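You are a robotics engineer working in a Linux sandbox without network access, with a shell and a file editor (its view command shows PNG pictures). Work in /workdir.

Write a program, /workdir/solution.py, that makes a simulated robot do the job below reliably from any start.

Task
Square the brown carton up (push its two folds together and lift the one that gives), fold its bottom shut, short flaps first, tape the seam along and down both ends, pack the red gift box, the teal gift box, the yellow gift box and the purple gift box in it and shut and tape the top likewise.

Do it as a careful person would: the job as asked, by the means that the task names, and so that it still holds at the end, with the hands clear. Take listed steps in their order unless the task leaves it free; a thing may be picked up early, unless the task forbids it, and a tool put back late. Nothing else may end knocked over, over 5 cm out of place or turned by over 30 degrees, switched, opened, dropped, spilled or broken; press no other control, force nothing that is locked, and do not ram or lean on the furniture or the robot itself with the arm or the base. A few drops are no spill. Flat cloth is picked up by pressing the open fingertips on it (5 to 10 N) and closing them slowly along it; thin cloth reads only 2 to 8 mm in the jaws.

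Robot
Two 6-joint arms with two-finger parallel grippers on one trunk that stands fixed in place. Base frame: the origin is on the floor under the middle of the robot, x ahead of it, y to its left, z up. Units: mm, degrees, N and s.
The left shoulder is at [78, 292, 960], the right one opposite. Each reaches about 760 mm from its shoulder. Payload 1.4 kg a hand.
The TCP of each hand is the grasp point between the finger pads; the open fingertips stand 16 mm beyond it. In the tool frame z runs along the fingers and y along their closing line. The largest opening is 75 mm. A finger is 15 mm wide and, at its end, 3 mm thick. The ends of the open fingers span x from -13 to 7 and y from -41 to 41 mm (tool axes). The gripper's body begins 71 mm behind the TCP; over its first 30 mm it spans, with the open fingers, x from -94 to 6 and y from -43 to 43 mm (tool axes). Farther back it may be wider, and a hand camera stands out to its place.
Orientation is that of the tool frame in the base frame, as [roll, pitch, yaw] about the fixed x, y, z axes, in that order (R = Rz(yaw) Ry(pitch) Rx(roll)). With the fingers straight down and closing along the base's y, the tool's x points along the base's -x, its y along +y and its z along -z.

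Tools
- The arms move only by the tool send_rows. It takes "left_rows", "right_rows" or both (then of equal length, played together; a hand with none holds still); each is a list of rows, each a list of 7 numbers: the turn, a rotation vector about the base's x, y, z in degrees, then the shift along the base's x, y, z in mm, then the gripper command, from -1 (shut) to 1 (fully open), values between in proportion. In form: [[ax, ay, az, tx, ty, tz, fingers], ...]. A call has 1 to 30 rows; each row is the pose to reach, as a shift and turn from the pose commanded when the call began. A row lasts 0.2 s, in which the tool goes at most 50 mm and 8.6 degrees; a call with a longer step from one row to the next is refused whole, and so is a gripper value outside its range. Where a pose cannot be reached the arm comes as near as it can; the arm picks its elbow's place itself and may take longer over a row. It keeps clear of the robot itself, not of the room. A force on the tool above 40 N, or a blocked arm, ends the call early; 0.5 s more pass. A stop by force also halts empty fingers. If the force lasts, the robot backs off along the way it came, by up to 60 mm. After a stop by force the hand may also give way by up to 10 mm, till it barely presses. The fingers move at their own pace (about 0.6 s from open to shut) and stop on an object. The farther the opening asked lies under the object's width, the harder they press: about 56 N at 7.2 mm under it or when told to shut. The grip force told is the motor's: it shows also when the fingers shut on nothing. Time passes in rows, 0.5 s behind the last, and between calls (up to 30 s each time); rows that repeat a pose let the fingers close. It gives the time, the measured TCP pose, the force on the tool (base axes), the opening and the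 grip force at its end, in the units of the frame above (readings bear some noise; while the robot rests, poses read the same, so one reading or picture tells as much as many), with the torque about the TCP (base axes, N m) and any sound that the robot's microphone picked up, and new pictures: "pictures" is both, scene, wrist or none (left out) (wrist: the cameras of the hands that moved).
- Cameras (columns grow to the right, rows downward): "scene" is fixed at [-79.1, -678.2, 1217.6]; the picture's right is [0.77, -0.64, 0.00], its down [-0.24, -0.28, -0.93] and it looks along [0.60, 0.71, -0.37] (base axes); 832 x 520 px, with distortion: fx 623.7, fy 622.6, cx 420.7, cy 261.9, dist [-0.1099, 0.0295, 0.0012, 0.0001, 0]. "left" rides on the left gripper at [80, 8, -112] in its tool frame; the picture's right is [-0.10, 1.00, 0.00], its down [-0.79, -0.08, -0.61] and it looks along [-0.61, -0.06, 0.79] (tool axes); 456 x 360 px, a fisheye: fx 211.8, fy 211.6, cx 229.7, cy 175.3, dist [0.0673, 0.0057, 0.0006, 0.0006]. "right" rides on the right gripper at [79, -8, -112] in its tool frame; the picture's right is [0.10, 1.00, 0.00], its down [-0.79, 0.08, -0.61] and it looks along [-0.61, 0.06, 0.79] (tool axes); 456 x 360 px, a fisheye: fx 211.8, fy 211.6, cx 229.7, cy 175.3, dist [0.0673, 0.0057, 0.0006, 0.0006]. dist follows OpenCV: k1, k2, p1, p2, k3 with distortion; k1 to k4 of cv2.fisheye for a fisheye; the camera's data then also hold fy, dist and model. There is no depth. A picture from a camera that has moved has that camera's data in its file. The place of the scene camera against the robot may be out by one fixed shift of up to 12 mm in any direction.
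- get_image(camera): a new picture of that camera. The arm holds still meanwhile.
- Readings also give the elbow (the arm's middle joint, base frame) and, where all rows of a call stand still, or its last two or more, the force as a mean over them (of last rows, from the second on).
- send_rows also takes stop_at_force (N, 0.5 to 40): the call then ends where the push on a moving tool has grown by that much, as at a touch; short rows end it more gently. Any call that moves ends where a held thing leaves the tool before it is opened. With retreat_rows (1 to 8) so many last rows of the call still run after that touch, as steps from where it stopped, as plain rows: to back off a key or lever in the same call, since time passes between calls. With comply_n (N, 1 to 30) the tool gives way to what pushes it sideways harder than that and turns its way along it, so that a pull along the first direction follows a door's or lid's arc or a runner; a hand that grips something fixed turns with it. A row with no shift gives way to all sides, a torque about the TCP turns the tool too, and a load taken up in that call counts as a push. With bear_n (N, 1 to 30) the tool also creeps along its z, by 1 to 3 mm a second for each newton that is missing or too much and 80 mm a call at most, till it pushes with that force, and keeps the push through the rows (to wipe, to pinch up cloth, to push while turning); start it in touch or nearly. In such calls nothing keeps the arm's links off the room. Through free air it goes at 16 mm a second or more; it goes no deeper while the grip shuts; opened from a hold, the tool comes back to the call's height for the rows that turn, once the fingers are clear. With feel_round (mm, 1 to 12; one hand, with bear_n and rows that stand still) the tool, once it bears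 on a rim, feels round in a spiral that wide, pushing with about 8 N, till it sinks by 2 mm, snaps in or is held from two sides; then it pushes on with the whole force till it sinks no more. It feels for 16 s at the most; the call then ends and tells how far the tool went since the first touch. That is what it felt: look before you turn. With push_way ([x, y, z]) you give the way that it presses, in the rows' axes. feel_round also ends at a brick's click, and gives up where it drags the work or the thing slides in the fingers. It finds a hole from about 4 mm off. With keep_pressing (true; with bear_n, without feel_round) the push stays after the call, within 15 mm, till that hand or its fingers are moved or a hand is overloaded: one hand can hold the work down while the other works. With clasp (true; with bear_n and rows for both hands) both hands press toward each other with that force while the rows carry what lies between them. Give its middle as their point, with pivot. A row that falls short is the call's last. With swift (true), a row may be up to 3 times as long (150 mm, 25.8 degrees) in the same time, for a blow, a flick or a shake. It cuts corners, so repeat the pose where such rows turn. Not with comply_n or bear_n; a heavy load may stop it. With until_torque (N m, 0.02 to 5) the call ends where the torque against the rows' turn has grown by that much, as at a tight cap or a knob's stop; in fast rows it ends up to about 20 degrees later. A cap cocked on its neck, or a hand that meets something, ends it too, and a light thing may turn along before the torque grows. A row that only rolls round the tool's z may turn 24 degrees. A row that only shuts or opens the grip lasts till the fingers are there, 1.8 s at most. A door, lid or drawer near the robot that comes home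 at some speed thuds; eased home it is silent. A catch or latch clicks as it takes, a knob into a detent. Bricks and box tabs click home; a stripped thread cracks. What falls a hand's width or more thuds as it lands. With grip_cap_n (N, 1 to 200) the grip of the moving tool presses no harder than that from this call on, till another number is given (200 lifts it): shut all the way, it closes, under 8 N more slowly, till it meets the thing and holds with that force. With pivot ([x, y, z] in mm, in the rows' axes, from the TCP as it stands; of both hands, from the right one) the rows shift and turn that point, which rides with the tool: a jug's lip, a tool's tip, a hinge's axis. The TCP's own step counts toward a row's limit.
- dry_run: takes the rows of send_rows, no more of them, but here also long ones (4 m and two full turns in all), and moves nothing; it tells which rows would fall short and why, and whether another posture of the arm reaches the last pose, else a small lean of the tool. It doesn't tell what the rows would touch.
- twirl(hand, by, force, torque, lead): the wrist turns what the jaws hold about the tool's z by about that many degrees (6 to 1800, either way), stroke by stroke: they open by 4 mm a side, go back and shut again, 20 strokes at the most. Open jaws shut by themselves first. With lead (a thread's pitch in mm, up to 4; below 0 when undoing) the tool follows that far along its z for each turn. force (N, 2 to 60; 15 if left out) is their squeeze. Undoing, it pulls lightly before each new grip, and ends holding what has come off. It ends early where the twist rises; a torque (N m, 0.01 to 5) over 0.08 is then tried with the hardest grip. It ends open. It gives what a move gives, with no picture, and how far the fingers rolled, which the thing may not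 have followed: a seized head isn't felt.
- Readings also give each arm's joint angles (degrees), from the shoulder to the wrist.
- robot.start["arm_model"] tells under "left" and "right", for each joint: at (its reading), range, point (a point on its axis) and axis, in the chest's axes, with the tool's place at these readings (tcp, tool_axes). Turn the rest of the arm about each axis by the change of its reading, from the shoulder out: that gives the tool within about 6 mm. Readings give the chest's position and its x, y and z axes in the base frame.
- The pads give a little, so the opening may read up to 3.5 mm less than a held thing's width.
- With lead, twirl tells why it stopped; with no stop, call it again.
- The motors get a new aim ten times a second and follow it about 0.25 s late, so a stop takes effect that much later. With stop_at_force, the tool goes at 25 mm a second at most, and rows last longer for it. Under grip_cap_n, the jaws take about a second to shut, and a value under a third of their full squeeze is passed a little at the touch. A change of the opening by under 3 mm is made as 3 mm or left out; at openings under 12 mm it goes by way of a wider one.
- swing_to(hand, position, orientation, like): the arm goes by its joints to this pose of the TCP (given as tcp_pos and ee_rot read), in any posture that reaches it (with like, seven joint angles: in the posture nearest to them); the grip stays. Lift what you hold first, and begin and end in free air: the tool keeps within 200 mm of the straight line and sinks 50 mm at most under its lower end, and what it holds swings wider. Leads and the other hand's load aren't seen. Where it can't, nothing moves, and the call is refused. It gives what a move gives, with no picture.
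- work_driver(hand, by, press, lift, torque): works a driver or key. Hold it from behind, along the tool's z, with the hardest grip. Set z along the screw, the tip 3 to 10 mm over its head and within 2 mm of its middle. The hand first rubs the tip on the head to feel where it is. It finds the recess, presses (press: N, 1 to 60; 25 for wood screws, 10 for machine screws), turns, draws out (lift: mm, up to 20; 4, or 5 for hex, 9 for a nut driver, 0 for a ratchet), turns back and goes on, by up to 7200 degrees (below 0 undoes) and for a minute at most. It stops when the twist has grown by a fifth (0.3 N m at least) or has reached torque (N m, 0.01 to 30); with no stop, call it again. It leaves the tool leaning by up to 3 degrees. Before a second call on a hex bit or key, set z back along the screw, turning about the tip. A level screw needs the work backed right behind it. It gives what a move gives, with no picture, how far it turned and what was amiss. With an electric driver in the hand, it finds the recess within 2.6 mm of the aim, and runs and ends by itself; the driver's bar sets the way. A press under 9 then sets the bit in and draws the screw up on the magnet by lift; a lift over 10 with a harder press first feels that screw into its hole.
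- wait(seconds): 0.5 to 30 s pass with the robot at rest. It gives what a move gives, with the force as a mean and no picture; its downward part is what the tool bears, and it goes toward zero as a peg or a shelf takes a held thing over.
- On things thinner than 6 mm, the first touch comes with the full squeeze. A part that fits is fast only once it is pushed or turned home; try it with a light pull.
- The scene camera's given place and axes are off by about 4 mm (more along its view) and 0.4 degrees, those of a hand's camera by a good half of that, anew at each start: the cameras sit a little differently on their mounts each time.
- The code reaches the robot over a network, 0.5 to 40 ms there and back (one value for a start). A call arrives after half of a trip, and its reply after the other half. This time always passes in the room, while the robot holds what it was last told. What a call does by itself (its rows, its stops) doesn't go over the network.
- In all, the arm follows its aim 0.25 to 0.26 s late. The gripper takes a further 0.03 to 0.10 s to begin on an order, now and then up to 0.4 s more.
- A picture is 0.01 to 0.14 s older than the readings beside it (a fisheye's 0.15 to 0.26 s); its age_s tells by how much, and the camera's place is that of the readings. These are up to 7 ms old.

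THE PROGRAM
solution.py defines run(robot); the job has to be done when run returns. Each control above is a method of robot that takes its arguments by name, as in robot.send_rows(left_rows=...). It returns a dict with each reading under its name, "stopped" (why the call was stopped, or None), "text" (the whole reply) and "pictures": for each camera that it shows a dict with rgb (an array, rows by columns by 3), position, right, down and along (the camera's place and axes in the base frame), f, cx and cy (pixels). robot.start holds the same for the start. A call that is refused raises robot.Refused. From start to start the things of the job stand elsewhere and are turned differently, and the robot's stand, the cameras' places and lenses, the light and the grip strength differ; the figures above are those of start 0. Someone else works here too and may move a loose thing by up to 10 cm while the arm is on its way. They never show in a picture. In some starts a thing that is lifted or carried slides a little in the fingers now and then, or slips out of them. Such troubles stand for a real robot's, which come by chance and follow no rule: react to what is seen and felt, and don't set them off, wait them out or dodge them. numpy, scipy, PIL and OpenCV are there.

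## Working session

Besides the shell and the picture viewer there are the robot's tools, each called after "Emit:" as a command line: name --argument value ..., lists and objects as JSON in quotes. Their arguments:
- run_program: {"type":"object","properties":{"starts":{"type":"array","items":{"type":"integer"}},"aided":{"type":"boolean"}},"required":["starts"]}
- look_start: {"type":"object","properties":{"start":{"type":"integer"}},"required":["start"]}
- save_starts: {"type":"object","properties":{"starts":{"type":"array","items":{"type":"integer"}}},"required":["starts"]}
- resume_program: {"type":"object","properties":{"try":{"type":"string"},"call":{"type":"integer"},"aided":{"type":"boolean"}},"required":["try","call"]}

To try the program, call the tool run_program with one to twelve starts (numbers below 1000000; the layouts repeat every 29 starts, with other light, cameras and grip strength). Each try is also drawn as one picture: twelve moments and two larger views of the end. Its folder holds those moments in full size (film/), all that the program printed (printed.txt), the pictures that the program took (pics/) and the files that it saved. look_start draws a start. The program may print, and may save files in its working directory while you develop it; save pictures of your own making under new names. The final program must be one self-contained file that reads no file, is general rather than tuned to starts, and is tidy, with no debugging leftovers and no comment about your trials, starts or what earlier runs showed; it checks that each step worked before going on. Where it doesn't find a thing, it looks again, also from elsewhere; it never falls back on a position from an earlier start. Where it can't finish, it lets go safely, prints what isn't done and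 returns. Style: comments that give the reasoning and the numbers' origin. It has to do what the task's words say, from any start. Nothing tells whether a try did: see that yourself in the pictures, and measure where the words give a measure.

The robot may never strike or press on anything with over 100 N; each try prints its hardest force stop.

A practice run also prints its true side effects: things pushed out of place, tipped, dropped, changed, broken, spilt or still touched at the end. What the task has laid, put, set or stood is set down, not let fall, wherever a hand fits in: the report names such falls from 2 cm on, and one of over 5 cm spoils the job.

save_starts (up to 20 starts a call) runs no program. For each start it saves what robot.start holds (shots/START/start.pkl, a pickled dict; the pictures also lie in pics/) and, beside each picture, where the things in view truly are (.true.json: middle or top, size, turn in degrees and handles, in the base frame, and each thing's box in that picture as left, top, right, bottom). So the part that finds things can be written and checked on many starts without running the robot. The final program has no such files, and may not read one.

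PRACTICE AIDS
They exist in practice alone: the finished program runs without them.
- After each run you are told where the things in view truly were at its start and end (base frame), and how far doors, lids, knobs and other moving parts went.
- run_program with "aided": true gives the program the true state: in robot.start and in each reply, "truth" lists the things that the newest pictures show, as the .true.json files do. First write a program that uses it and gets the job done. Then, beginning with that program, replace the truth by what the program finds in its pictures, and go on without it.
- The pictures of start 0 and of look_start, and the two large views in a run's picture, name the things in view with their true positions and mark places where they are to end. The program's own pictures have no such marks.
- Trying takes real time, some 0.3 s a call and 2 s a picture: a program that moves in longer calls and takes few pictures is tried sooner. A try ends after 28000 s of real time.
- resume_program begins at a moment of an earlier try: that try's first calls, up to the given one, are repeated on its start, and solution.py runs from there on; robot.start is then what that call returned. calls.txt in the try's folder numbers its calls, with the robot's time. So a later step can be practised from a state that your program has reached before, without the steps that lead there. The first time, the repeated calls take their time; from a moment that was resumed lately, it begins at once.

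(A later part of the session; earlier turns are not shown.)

```bash
cd /workdir; sed -n 1,500p src/f_steps.py
```

```text
# ---------------------------------------------------------------- the job

TRIES = 8

# The right hand while it lifts the fold, in the flat carton's frame: the pad of its outer finger is the ramp.
RAMP_AT = -60  # along the fold: at the wall's near end, away from the gun's roll
RAMP_POINT, RAMP_CLEAR = np.array([0, -37.5, 16]), (250, RAMP_AT - 10, 145)
RAMP_START, RAMP_END = frame((-0.65, 0.2, -1), -Y), frame((-0.68, 0.21, -0.7), np.array([-0.14, -0.98, -0.15]))


def lifting(corner):
    """The ramp's place under the right wall, and the hand's orientation."""
    R = turn(rotvec(RAMP_END @ RAMP_START.T) * np.clip((corner - 15) / 45, 0, 1)) @ RAMP_START
    return np.array([110 + 142 * cosd(corner), RAMP_AT, 142 * sind(corner) - 4 * cosd(corner)]), R


STUCK_SHUT = 4.5  # at a smaller corner angle, no finger fits between the layers
SLIDING = 0.35  # friction of the carton on the table
PIN_AT, AJAR = 18, 34  # the left hand's place along the ledge, and the corner angle of the first lift
FLAT_MIDDLE = np.array([75, 0, 0])
FLAT_RIM = [(u, v, 0) for u in np.linspace(-113, 263, 15) for v in np.linspace(-127, 127, 11) if abs(u - 75) > 180 or abs(v) > 120]

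# Ways to pinch a flap, in its frame (along the hinge, normal, toward the edge).
PINCHES = np.array([frame((sind(a), 0, -cosd(a)), s * X) for a in range(-60, 61, 5) for s in (1, -1)])
PINCH_AT = 57  # from the hinge: the pads lie wholly on the flap

# What the jaws read on a thing, and the force of the grip.
ON_FLAP, ON_HANDLE, ON_GIFT = ((1.5, 15), 25), ((17, 28), 200), ((47, 58), 30)

CREASE = 260  # N mm that bend a short flap's crease
PUSH_AT = 57  # from a short flap's hinge
# Ways to pinch a long flap's left end, and where (along the hinge, and from it).
END_PINCHES, END_AT = np.array([frame((cosd(a), 0, -sind(a)), -Z) for a in range(-15, 41, 5)]), (-102, 63)
FOLDED = 82, 78, 74, 70  # at the first, the lower finger meets the end wall's rim
LOCKING = 36  # from here on, a long flap keeps the short ones down
SPRUNG = 0.6  # the share of its bend that a crease keeps


def gun_grip(lean, side, x):
    """The hand on the gun's handle, in the gun's frame; side 1 has its camera toward the nose."""
    return np.array([x, 33, -6.0]), frame((sind(lean), 0, -cosd(lean)), side * X)


WORKING_GRIP = gun_grip(12, 1, -188)
ON_WALL, ON_TOP = 113.5 + ROLLER, 5.8 + ROLLER  # the roller's middle when it touches the carton


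def on_gun(gun, grip):
    origin, axes = gun_frame(gun)
    return Way(origin + axes @ grip[0], axes @ grip[1], point=ZERO)


# The gifts go into the left end, so that the right flap can be bent in past square beside them.
# (u, n, and the way in which the gift is tilted: the fingers thicken upward and must miss the flaps)
SLOTS = [(-76, 40, (0, -14)), (-4, 40, (0, -14)), (-75, -38, (14, 0)), (-1, -38, (0, 0))]
GIFT_GRIP = GIFT[2] - 10  # the TCP over the gift's foot
GIFT_BALLS = np.array([(0, 0, z, 38) for z in (30, 46)], float)
OVER_GIFTS = 95
LEANS, ASLANT = range(-24, 49, 6), (-54, -48, -42, 42, 48, 54)  # about the closing line, toward the camera


def slot_path(box, slot):
    """Poses of a gift from over the rim down to the floor.

    It enters nearer to the middle, and tilted toward the robot: so high, the hand can't point down."""
    u, n, tilt = slot
    tilt, entry = box.axes @ [*tilt, 0], -18 * box.N
    edge, up = tilt / max(norm(tilt), 1) * GIFT[0] / 2, Z * GIFT[2] / 2
    centre = box.point(u, n, -2 * HALF_HEIGHT[SHORT] + BOARD / 2) + edge + turn(np.cross(Z, tilt)) @ (up - edge)
    inward = box.axes @ [12 * (u < -50), -12 * np.sign(n), 0]
    turns = [turn(np.cross(Z, between(tilt, entry, f))) for f in (1, 0.55, 0.2, 0, 0)]
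    return [(centre + height * Z + share * inward - T @ up, T @ box.axes) for T, height, share in zip(turns, (205, 140, 95, 55, 0), (1, 1, 0.3, 0, 0))]


def on_gift(pose, grip, opening=None):
    foot, axes = pose
    return Way(foot + axes[:, 2] * GIFT_GRIP, axes @ grip, opening, point=ZERO)


def gift_grips(arm, poses, blocks, opening=75, leans=LEANS):
    """Ranking of the grips, in the gift's frame, that can follow its poses."""
    stops = [Stop(foot + axes[:, 2] * GIFT_GRIP, axes, blocks) for foot, axes in poses]
    return merged({lean: arm.rank(stops, lambda G: np.full(len(G), abs(lean) / 12), among=yawed(np.arange(4) * 90) @ DOWN @ about(1, -lean),
                              point=ZERO, opening=opening) for lean in leans})


def flap_frame(box, sign, u, fold, out=PINCH_AT):
    hinge, outward, _ = box.flap(LONG, sign, fold)
    return hinge + box.U * u + outward * out, np.array([box.U, np.cross(outward, box.U), outward]).T


class Job:
    def __init__(self, robot):
        self.arms = Arms(robot)
        self.eyes = Eyes(robot, self.arms)
        self.box = None  # the carton as last seen, or as a step should have left it
        self.maybe = []  # what else may have become of it in that step
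        self.berth = None  # where it is to stand
        self.moves = 0  # how often it has been moved back there
        self.strips = 0  # seams taped
        self.tied = False  # whether the tape joins the gun to the carton
        self.filled = {}  # {gift: slot}
        self.carried = {}  # {hand: (name, the place it came from, grip)}
        self.home = None  # where the gun lay before it was touched

    # -------- what comes next

    def to_do(self):
        """The steps that the pictures and the touch don't yet show as done, in their order: [(what, how)]."""
        box, taped = self.box, self.strips > 0
        braced = taped or min(box.flaps[:2]) > 75  # it can't be sheared any more
        near, far = (fold > 35 for fold in box.flaps[2:])  # then the two fingertips that hold them for the tape reach round both edges
        astray = box.upright and self.strips < 2 and self.moves < 3 and apart(box.centre, box.yaw, self.berth.centre, self.berth.yaw) > 30
        gun = self.eyes.places.get("gun")
        steps = [("open the flat carton", self.open_up, taped or box.upright or box.corner > 45),
                 ("stand it on its end", self.stand_up, taped or box.upright),
                 ("square it up", self.pull_square, braced or box.corner > 84 and not astray),
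                 ("move it back to its place", self.move_back, not astray),
                 ("fold the bottom's short flaps", self.fold_bottom_short, braced),
                 ("fold the bottom's far flap", partial(self.fold_long, 1), taped or far),
                 ("fold the bottom's near flap", partial(self.fold_long, -1), taped or near),
                 ("tape the bottom", self.tape, taped),
                 ("tip the carton over", self.tip_over, box.sealed),
                 ("stand it on its bottom", self.stand_up, box.sealed and box.upright),
                 *[(f"pack the {name} gift box", partial(self.pack, name), name in self.filled) for name in GIFTS],
                 ("fold the top's short flaps", self.fold_top, box.sealed and (far or min(box.flaps[:2]) > 75)),
                 ("fold the top's far flap", partial(self.fold_long, 1), box.sealed and far),
                 ("fold the top's near flap", partial(self.fold_long, -1), box.sealed and near),
                 ("tape the top", self.tape, self.strips > 1),
                 ("put the tape gun back", self.return_gun, not self.home or gun and apart(*gun[:2], *self.home[:2]) < 25)]
        return [(what, how) for what, how, done in steps if not done]

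    def attempt(self, step):
        self.maybe = []
        try:
            step()
        except Trouble as trouble:
            print("Trouble:", trouble)
            note('TROUBLE', trouble); self.eyes.peek('scene', 'right', 'left')  # DEV
            self.let_go()
        self.look()

    def let_go(self):
        """After trouble: stop pushing, back off, and put back what the hands still carry."""
        for last in False, False, True:
            try:
                return self.come_away()
            except Trouble as trouble:
                print("Trouble:", trouble)
                note('TROUBLE', trouble)  # DEV
                if last:
                    raise

    def come_away(self):
        arms = self.arms
        for h in [h for h in self.carried if arms.lost(h)]:
            name, place, _ = self.carried.pop(h)
            below = arms.pose(h)[0] + arms.pose(h)[1] @ arms.held[h].centre
            self.eyes.places[name] = self.eyes.ground(place._replace(foot=below))
            self.eyes.missing.add(name)
            arms.held[h] = NOTHING
        arms.relax()
        arms.go({h: Way(*arms.pose(h), point=ZERO) for h in SIDE})
        gripping = [h for h in SIDE if h not in self.carried and arms.opening[h] == 0 and arms.width(h) > 1.5]
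        if gripping:
            arms.go({h: arms.way[h]._replace(opening=min(arms.width(h) + 28, 75)) for h in gripping}, dwell=3)
        for h in SIDE:
            arms.back_off(h, self.around() + self.box.blocks(), 20 if self.box.upright else 55)
        if self.tied and self.carried:
            self.tied = False  # it is tried only once
            over = [self.gun(u, ON_TOP + 30, tilt) for u, tilt in ((self.box.local(arms.pose("right")[0])[0], 10), (-60, 40))]
            arms.go({"right": over + [self.gun(-ON_WALL - 10, a, self.far_lean()) for a in (ON_TOP + 10, -50)]})
            self.cut()
        self.tied = False
        arms.rise([box.hull(FLAP + 8) for box in (self.box, *self.maybe)])  # the flaps may stand anyhow
        for h, (name, place, grip) in list(self.carried.items()):
            self.put_gun() if name == "gun" else self.set_down(h, place, grip)

    def give_up(self):
        """Leaves the gun where it lay and the hands clear, as far as that can be done."""
        for step in self.let_go, self.return_gun, partial(self.travel, **PARK):
            try:
                step()
            except (Trouble, self.arms.robot.Refused) as trouble:
                print("Trouble:", trouble)

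    # -------- getting about

    def around(self):
        return ROOM + self.eyes.blocks()

    def travel(self, pace=42, **goals):
        self.arms.travel(goals, self.around() + (self.box.blocks() if self.box.upright else [self.box.hull()]), pace)

    def approach(self, pace=42, **goals):
        """Travel to the carton, and make sure from there that it is where the hands expect it."""
        self.travel(pace, **goals)
        self.eyes.sight(list(goals), self.box)

    def look(self):
        """With both hands out of the way, see where the carton has got to."""
        self.travel(**PARK)
        self.box = self.eyes.look([self.box, *self.maybe])

    def spot(self, length, width, yaw, wish, room=12, overhang=15):
        """The free place nearest to `wish` for a footprint of this size."""
        x, y = np.meshgrid(np.arange(330, 640, 5.0), np.arange(-330, 20, 5.0))
        centres = np.c_[x.ravel(), y.ravel(), np.full(x.size, TABLE + 4)]
        k = np.linspace(-0.5, 0.5, 9)
        rim = np.array([(a * length, b * width, 0) for a in k for b in k if max(abs(a), abs(b)) == 0.5]) @ yawed(yaw).T
        points = centres[:, None] + rim
        free = floor_room(points, self.eyes.blocks())
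        cost = norm(centres[:, :2] - wish) + 5 * shortfall(free, room) + 2 * shortfall(points[..., 0].min(1), self.eyes.edge - overhang)
        note('spot', centres[cost.argmin()], free[cost.argmin()])  # DEV
        return centres[cost.argmin(), :2]

    def work_spot(self, sealed):
        """(x, y, yaw) at which both arms reach round the standing carton, with room for the gun at its left end.

        Sealed, it stands lower: farther out, the gun and the left wrist then clear the robot's plate."""
        x, yaw = (490, -54) if sealed else (450, -50)
        U = yawed(yaw)[:2, 0]
        return *(self.spot(227 + 24, 157, yaw, np.array([x, -145]) - 12 * U, overhang=55) + 12 * U), yaw

    # -------- squaring

    def lie_cost(self, x, y, yaw):
        """How badly a place suits for squaring, for arrays of places of the flat carton: 0 is good."""
        axes, origin = yawed(yaw), np.stack([x, y, np.full_like(x, TABLE + BOARD)], -1)
        spots = lambda points: origin[:, None] + np.array(points, float) @ np.swapaxes(axes, 1, 2)
        arm = self.arms["right"]
        reach = lambda p, R: arm.inverse(spots([p])[:, 0] - axes @ R @ RAMP_POINT, axes @ R)
        cost = shortfall(reach(*lifting(50))[1], 14) + shortfall(reach(RAMP_CLEAR, RAMP_START)[1], 6)
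        cost += shortfall(clearance(arm.body(reach((268, RAMP_AT, 0), RAMP_START)[0], 75)[:, TIPS:], self.around()[1:]), 14)
        cost += shortfall(spots([(0, -125, 0)])[:, 0, 0], 348)  # nearer, the left hand is cramped by the robot's plate
        cost += 3 * shortfall(floor_room(spots(FLAT_RIM + [(280, RAMP_AT + v, 0) for v in (-15, 15)]), self.eyes.blocks()), 8)
        cost += shortfall(clearance(dots(spots([(-110, v, 70) for v in range(-120, 121, 20)])), self.eyes.blocks()), 45) / 8
        return cost + shortfall(spots([(u, -127, 0) for u in (0, 260)])[..., 0].min(1), self.eyes.edge + 5) / 4

    def shift_flat(self):
        """Slide the flat carton to where both hands can work on it; returns False if it lies well enough."""
        arms, flat = self.arms, self.box
        grid = np.meshgrid(np.arange(440, 561, 10.0), np.arange(-210, -29, 5.0), np.arange(-108, -73, 4.0))
        places = np.vstack([flat.pose()[:3], np.stack(grid, -1).reshape(-1, 3)])
        bad = self.lie_cost(*places.T)
        k = np.argmin(bad + norm((places - places[0]) * [1, 1, 2]) / 8)
        note('lie', bad[0], bad[k], places[k])  # DEV
        if bad[0] < bad[k] + (40 if flat.corner < STUCK_SHUT else 400) or flat.corner > 20:  # pressing on it shuts it again
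            return False

        def on_it(points, f, bow):
            """Where these points of the carton are on its way, which bows out to miss the boards."""
            first, last = (np.array([x, y, TABLE + BOARD]) + yawed(yaw) @ FLAT_MIDDLE for x, y, yaw in places[[0, k]])
            return between(first, last, f) + 4 * f * (1 - f) * bow + (points - FLAT_MIDDLE) @ yawed(between(*places[[0, k], 2], f)).T

        bow = min((np.array([x, y, 0]) for x in (-30, 0, 30) for y in range(-60, 61, 15)), key=lambda bow: norm(bow) / 5
                  + shortfall(floor_room(np.array([on_it(FLAT_RIM, f, bow) for f in (0.2, 0.4, 0.6, 0.8)]), self.eyes.blocks()), 6).sum())

        # Two fingertips press on it, far enough apart to turn it: their pads hold better than the table does.
        tip = lambda h, f: on_it(FLAT_MIDDLE + [SIDE[h] * 145, -70, 2 * BOARD], f, bow)
        chosen, _ = choose_both(**{h: arms[h].rank([Stop(tip(h, f) + z * Z, blocks=self.around()) for f in (0, 0.5, 1) for z in (0, 40)],
                                                   lambda G: angle(G[..., 2], -Z) ** 2 / 10) for h in SIDE})

        def ways(f, up=0, press=0, drag=0.0):
            return {h: Way(tip(h, f) + up * Z, chosen[h], 0, press * (drag * unit(tip(h, f + 0.01) - tip(h, f)) - Z)) for h in SIDE}

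        self.approach(**ways(0, 45))
        self.maybe = [Carton.lying(*places[k], FLAT)]
        arms.settle(ways(0, 14))
        arms.go(together([ways(0, press=2), ways(0, press=6)]), pace=6)
        arms.go(together([ways(f, press=6, drag=SLIDING) for f in np.linspace(0, 1, 7)]), pace=8, learn=0.8, free=dict.fromkeys(SIDE, Z), slack=35)
        arms.go(ways(1, press=6, drag=SLIDING), pace=8)
        arms.relax()
        arms.go(together([{h: w._replace(at=arms.at(h)) for h, w in ways(1).items()}, ways(1, 50)]), pace=12)
        self.box = self.maybe[0]
        return True

    def open_up(self):
        """Push the right fold toward the left one and lift it, while the left hand keeps the lower layer down.

        The lower layer shows only as a ledge of 4 mm. Only a steep finger holds on that, and a steep
        hand is in the rising flaps' way: so the first time the carton is opened only a little, and
        the second time the gap that it has kept lets a slanting finger in."""
        for _ in range(3):
            if not self.shift_flat():
                break
            self.look()
        arms, flat, ajar = self.arms, self.box, self.box.corner > STUCK_SHUT
        U, V = flat.U, -flat.A
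        axes, origin = np.array([U, V, Z]).T, flat.wall(LONG, -1)[0] + Z * BOARD / 2
        at = lambda u, v, z: origin + axes @ [u, v, z]
        opened = lambda corner: Carton.lying(*(origin + 4 * V)[:2], flat.yaw, corner)
        swept = lambda c: np.array([(*at(-110 + r * cosd(c), v, r * sind(c)), 4) for r in range(30, 151, 20) for v in range(-120, 121, 30)])
        most = max([c for c in range(90, 121, 2) if clearance(swept(c), self.eyes.blocks()) > 12] + [90]) + 3
        lean, inmost, above, strict, out = (45, -116, 6, 0.06, (-150, 150)) if ajar else (24, -124, 4, 1, (-142, 50))

        def ramp(u, z, force=ZERO):
            return Way(at(u, RAMP_AT, z), axes @ RAMP_START, 75, force, RAMP_POINT)

        def lift(corner, force=1.5):
            p, R = lifting(corner)
            deeper = ajar * (6 + corner / 15) * (U * cosd(corner) + Z * sind(corner))  # at the fold, the tip would slip between the flaps
            return Way(at(*p) - deeper, axes @ R, 75, force * (Z * cosd(corner) - U * sind(corner)), RAMP_POINT)

        def unlike(G):
            slant = np.degrees(np.arctan2(G[..., 2] @ V, -G[..., 2, 2]))
            return strict * ((slant - lean) ** 2 / 4 + 150 * (G[..., 1] @ U) ** 2) + 8 * (G[..., 2] @ U) ** 2

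        for widest in range(most, 92, -8) if ajar else [AJAR]:  # as wide as the two hands leave each other room for
            sweep = Block(at(40, 0, 0), axes, (540, 254, 300 * sind(min(widest, 90)) + 7))
            passing = np.concatenate([arms.body("right", arms.solve("right", lift(c))[0], 75) for c in np.linspace(widest / 2, widest, 4)])
            stops = [Stop(at(PIN_AT, v, z), blocks=self.around(), near=[sweep]) for v, z in ((inmost, 0), (-148, 0), (-142, 50), out)]
            R, room = arms["left"].choose(stops, unlike, want=6, other=passing)
            if room > -2:
                break
        note('widest', widest)  # DEV
        if room < -7:
            raise Trouble("the left hand finds no room to hold the lower layer")

        def pin(v, z, force=0):
            return Way(at(PIN_AT, v, z), R, 0, force * (0.2 * V - Z))

        self.approach(left=pin(-142, 50), right=ramp(272, 60))
        self.maybe = [opened(corner) for corner in (FLAT, 7, 20, 45, 65)]
        arms.settle({"left": pin(-142, 30), "right": ramp(272, 40)})
        if not ajar:  # the upper layer's top tells the fingertip's true height
            top = (110 + PIN_AT) * sind(FLAT) + BOARD
            arms.go({"left": pin(-110, top + 12), "right": ramp(272, 8)}, pace=10, learn=0.8)
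            arms.go({"left": pin(-110, top, 3)}, pace=5, dwell=2)
            arms.nudge["left"] = arms.nudge["left"] + Z * (at(0, 0, top) - arms.at("left"))[2]
            note('touch', arms.nudge["left"])  # DEV
            arms.go({"left": [pin(-112, top + 10), pin(-148, top + 8)]}, pace=10)
        arms.go({"left": pin(-148, 5), "right": ramp(272, 8)}, pace=10, learn=0.8)

        # Friction holds the hand off by millimetres, by the way it comes: so it takes a run-up until that ends at the right height.
        for _ in range(4):
            arms.go({"left": [pin(-148, above), pin(-135, above)], "right": [ramp(272, 0, -2 * Z)] * 2}, pace=5, learn=0.8, free={"right": Z})
            if abs(arms.at("left")[2] - origin[2] - above) < 1.5:
                break
        arms.go({"left": pin(inmost, above)}, pace=4)  # against the upper flap's edge, which pushes the carton a little
        arms.go({"left": [pin(inmost + 3, 0, force) for force in (1, 4, 9)]}, pace=4)
        height = arms.at("left")[2] - origin[2]
        note('ledge', height)  # DEV
        if not ajar and not -2 < height < 5:  # the table is 3.5 mm lower, the upper layer 8 mm higher
            raise Trouble("the left fingertip has missed the lower layer")

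        arms.go({"right": ramp(246, 0, -1.5 * Z - 2 * U) if ajar else ramp(252, 0, -1.5 * Z - 4 * U)}, pace=4)
        arms.go({"right": [lift(c) for c in np.linspace(0, AJAR, 4)]}, pace=8, learn=0.8, slack=30)
        if ajar:
            arms.go({"right": [lift(c) for c in np.linspace(AJAR, widest, 10)]}, pace=12)
            arms.wait(9)  # a crease keeps more of its bend when it is held
            self.eyes.peek()  # DEV
            arms.go({"right": [lift(c, 0) for c in np.linspace(widest, widest / 2, 7)]})
            self.eyes.peek('scene', 'right')  # DEV
            away = [lift(widest / 2, 0), ramp(0, 0)._replace(at=at(*RAMP_CLEAR))]
        else:
            arms.go({"right": lift(AJAR)}, dwell=25)
            self.eyes.peek()  # DEV
            arms.go({"right": [lift(c, 0) for c in np.linspace(AJAR, 3, 4)]}, pace=12)
            away = [ramp(274, 10), ramp(274, 60)]
        arms.relax()
        arms.go({"left": [pin(inmost, 2), pin(-146, 8), pin(*out)], "right": away[:1] + away})
        self.eyes.peek('scene', 'left')  # DEV
        self.box = opened(0.58 * widest if ajar else 12)

    def stand_up(self):
        """Pinch the upper flap of the lying carton and turn it onto its far end, at the work place.

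        The hand cannot lie level so near the robot: it comes down at the pitch `first`, and turns
        less than the carton does. The flap's crease takes up the difference."""
        arms, box = self.arms, self.box
        goal = self.berth = Carton.standing(*self.work_spot(box.sealed), box.corner, box.sealed)
        depth, half = goal.centre[2] - TABLE, box.centre[2] - TABLE
        steepest, free = 76, 66  # from `free` on, the carton stands on its far edge and drops onto its end

        def held(t, u, first):
            f = min(t / free, 1)
            U, ahead, _ = yawed(between(box.yaw, goal.yaw, ease(f))).T
            edge = between(box.centre - box.A * depth - Z * half, goal.centre - goal.N * half - Z * depth, ease(f))
            lift = 10 * np.sqrt(abs(np.sin(np.pi * f))) - 3 * (t > free)
            centre = edge + turn(-U * t) @ (Z * half - ahead * depth) + Z * lift
            return flap_frame(box.but(centre=centre, U=U, A=turn(-U * t) @ -ahead), 1, u, t - between(first, steepest, f))

        def around_edge(u, first):
            """Where the open jaws have the flap, which is still level, between them."""
            p, F = held(0, u, first)
            return flap_frame(box, 1, u, 0)[0] + (FLAP - PINCH_AT) * (box.A - F[:, 2]) + 17 * np.tan(np.radians(first)) * unit(Z - F[:, 2] * F[2, 2])

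        options = []
        for u, first in ((u, first) for u in (-50, -25, 0, 25) for first in (18, 26, 35)):
            frames = [held(t, u, first) for t in (0, 20, 40, 60, 75, 90)]
            stops = [Stop(p, F @ frames[0][1].T, self.around()) for p, F in frames]
            stops += [Stop(around_edge(u, first) + d * frames[0][1][:, 2], np.eye(3), self.around() + box.blocks((1, LONG, 1))) for d in (0, 50)]
            stops += [stops[5]._replace(at=stops[5].at + z * Z, blocks=goal.blocks((1, LONG, 1))) for z in (0, 50)]
            best = arms["right"].rank(stops, lambda G: (G[..., 2] @ box.U) ** 2 * 6, among=frames[0][1] @ PINCHES, point=ZERO, opening=46)
            balance = u + 75 * cosd(box.corner)  # how far the pinch is from above the carton's middle
            options.append((best.cost[0] + abs(balance) / 15 + first / 8, best.room[0], u, first, frames[0][1].T @ best.R[0]))
        cost, room, u, first, grip = min(options, key=lambda o: o[0])
        note('stand', cost, room, u, first, grip.round(2).tolist())  # DEV
        if room < -3:
            raise Trouble("no way to turn the carton up")

        def way(t):
            p, F = held(t, u, first)
            return Way(p, F @ grip, point=ZERO)

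        inside = way(0)._replace(at=around_edge(u, first), opening=46)
        before = inside._replace(at=inside.at - 50 * inside.R[:, 2])
        self.approach(right=before._replace(at=before.at + 15 * Z))
        arms.settle({"right": before})
        arms.go({"right": inside}, pace=10, learn=0.5)
        self.eyes.peek()  # DEV
        self.maybe = [box, goal]
        arms.grip({"right": way(0)}, *ON_FLAP)
        self.eyes.peek()  # DEV
        for start, end in ((0, 30), (30, free), (free, 90)):
            arms.go({"right": [way(t) for t in np.linspace(start, end, 6)[1:]]}, pace=14)
            self.eyes.peek()  # DEV
        done = way(90)._replace(at=between(way(90).at, flap_frame(goal, 1, u, 0)[0], 0.6), opening=44)
        arms.go({"right": done}, dwell=3)
        arms.relax()
        arms.go({"right": done._replace(at=done.at + 55 * Z)})
        self.box = goal

    def pull_square(self):
        """Pinch both long flaps and pull the corners past square, since the creases spring back."""
        arms, box = self.arms, self.box
        goal = self.berth.but(corner=90)
        widest = 135 if box.corner < 85 else 100  # 135 is as far as the creases go; square already, it is only moved
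        state = lambda f, corner: box.but(centre=between(box.centre, goal.centre, f), U=yawed(between(box.yaw, goal.yaw, f))[:, 0], corner=corner)

        def ranking(h, u):
            sign, stops = -SIDE[h], []
            for b, up, opening in ((box, 0, 36), (box, 48, 36), (state(1, widest), 0, 4), (goal, 0, 30), (goal, 45, 30)):
                p, F = flap_frame(b, sign, u, 0)
                stops.append(Stop(p + up * Z, b.axes @ box.axes.T, self.around() + b.blocks((1, LONG, sign)), [b.panel(LONG, sign, 0)], opening))
            return arms[h].rank(stops, lambda G: (G[..., 2] @ box.U) ** 2 * 4 + (70 - abs(u)) / 15, flap_frame(box, sign, u, 0)[1] @ PINCHES, ZERO, want=10)

        chosen, along = choose_both(**{h: merged({s * u: ranking(h, s * u) for u in (40, 55, 70)}) for h, s in SIDE.items()})

        def ways(b, up=0, opening=None, pull=0):
            frames = {h: flap_frame(b, -SIDE[h], along[h], 0) for h in SIDE}
            line = unit(frames["right"][0] - frames["left"][0])
            return {h: Way(p + up * Z, b.axes @ box.axes.T @ chosen[h], opening, SIDE[h] * pull * line, ZERO) for h, (p, _) in frames.items()}

        self.approach(**ways(box, 48, 40))
        arms.settle(ways(box, 44))
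        arms.go(ways(box), pace=10, learn=0.5)
        self.maybe = [box, goal]
        arms.grip(ways(box), *ON_FLAP)
        self.eyes.peek()  # DEV
        corners = np.linspace(box.corner, widest, 9)
        arms.go(together([ways(state(min(k / 4, 1), c), pull=min(k, 3)) for k, c in enumerate(corners)]), pace=12)
        self.eyes.peek()  # DEV
        arms.go(ways(state(1, widest), pull=6))
        arms.wait(10)
        self.eyes.peek()  # DEV
        arms.go(together([ways(state(1, c)) for c in np.linspace(widest, 90, 5)]), pace=15, learn=0.7)
        arms.go(ways(goal))
        self.eyes.peek()  # DEV
        arms.go(ways(goal, opening=30), dwell=3)
        arms.relax()
        arms.go(ways(goal, 48))
        self.box = goal

    # -------- folding

    def fold_short(self, folds):
        """Push both short flaps in with the fingertips, to {hand: angle}.

        Pushed from both ends at once, the light carton stays where it is. Without a bottom it would
        fold flat between two points, so the left hand is open and holds its wall's direction."""
        arms, box = self.arms, self.box
        opening = {"left": 0 if box.sealed else 66, "right": 0}
        among = {"left": ORIENTATIONS if box.sealed else np.array([frame(box.U * cosd(p) - Z * sind(p), -Z) for p in range(36, 70, 2)]), "right": ORIENTATIONS}
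        variants = {"left": [(0, 0)], "right": [(n, tilt) for n in (-12, 0) for tilt in (0, 14, 28)]}  # (n, the hand's first tilt)

        def place(h, variant, share, out):
            """The left hand steepens as its flap dips; the right one, which starts at the end of its reach, rights itself."""
            n, tilt = variants[h][int(variant)]
            hinge, outward, normal = box.flap(SHORT, SIDE[h], share * folds[h])
            T = turn(box.N * max(share * folds[h] - 100, 0) / 2 if h == "left" else box.U * tilt * (1 - share))
            return hinge + PUSH_AT * outward + out * normal + n * box.N, T, normal

        def ranking(h, variant):
            s, stops = SIDE[h], []
            for share, out in ((0, 36), (0.3, 4), (0.55, 30), (0.7, 4), (1.02, 4)):
                stops.append(Stop(*place(h, variant, share, out)[:2], self.around() + box.blocks((1, SHORT, -1), (1, SHORT, 1)), [box.panel(SHORT, s, share * folds[h])]))
            slant = -Z - s * box.U * (1.1 if h == "left" else 0.3)
            return arms[h].rank(stops, lambda G: angle(G[..., 2], slant) ** 2 / 200 + np.abs(variants[h][variant]).sum() / 8,
                                among[h], opening=opening[h], keep=500, want=14)

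        chosen, variant = choose_both(**{h: merged({k: ranking(h, k) for k in range(len(variants[h]))}) for h in SIDE})

        def ways(share, out=4, effort=dict.fromkeys(SIDE, 0)):
            places = {h: place(h, variant[h], share, out) for h in SIDE}
            return {h: Way(p, T @ chosen[h], opening[h], -normal * effort[h] * min(share * 8, 1)) for h, (p, T, normal) in places.items()}

        def reached(h):
            hinge, outward, normal = box.flap(SHORT, SIDE[h], 70)
```

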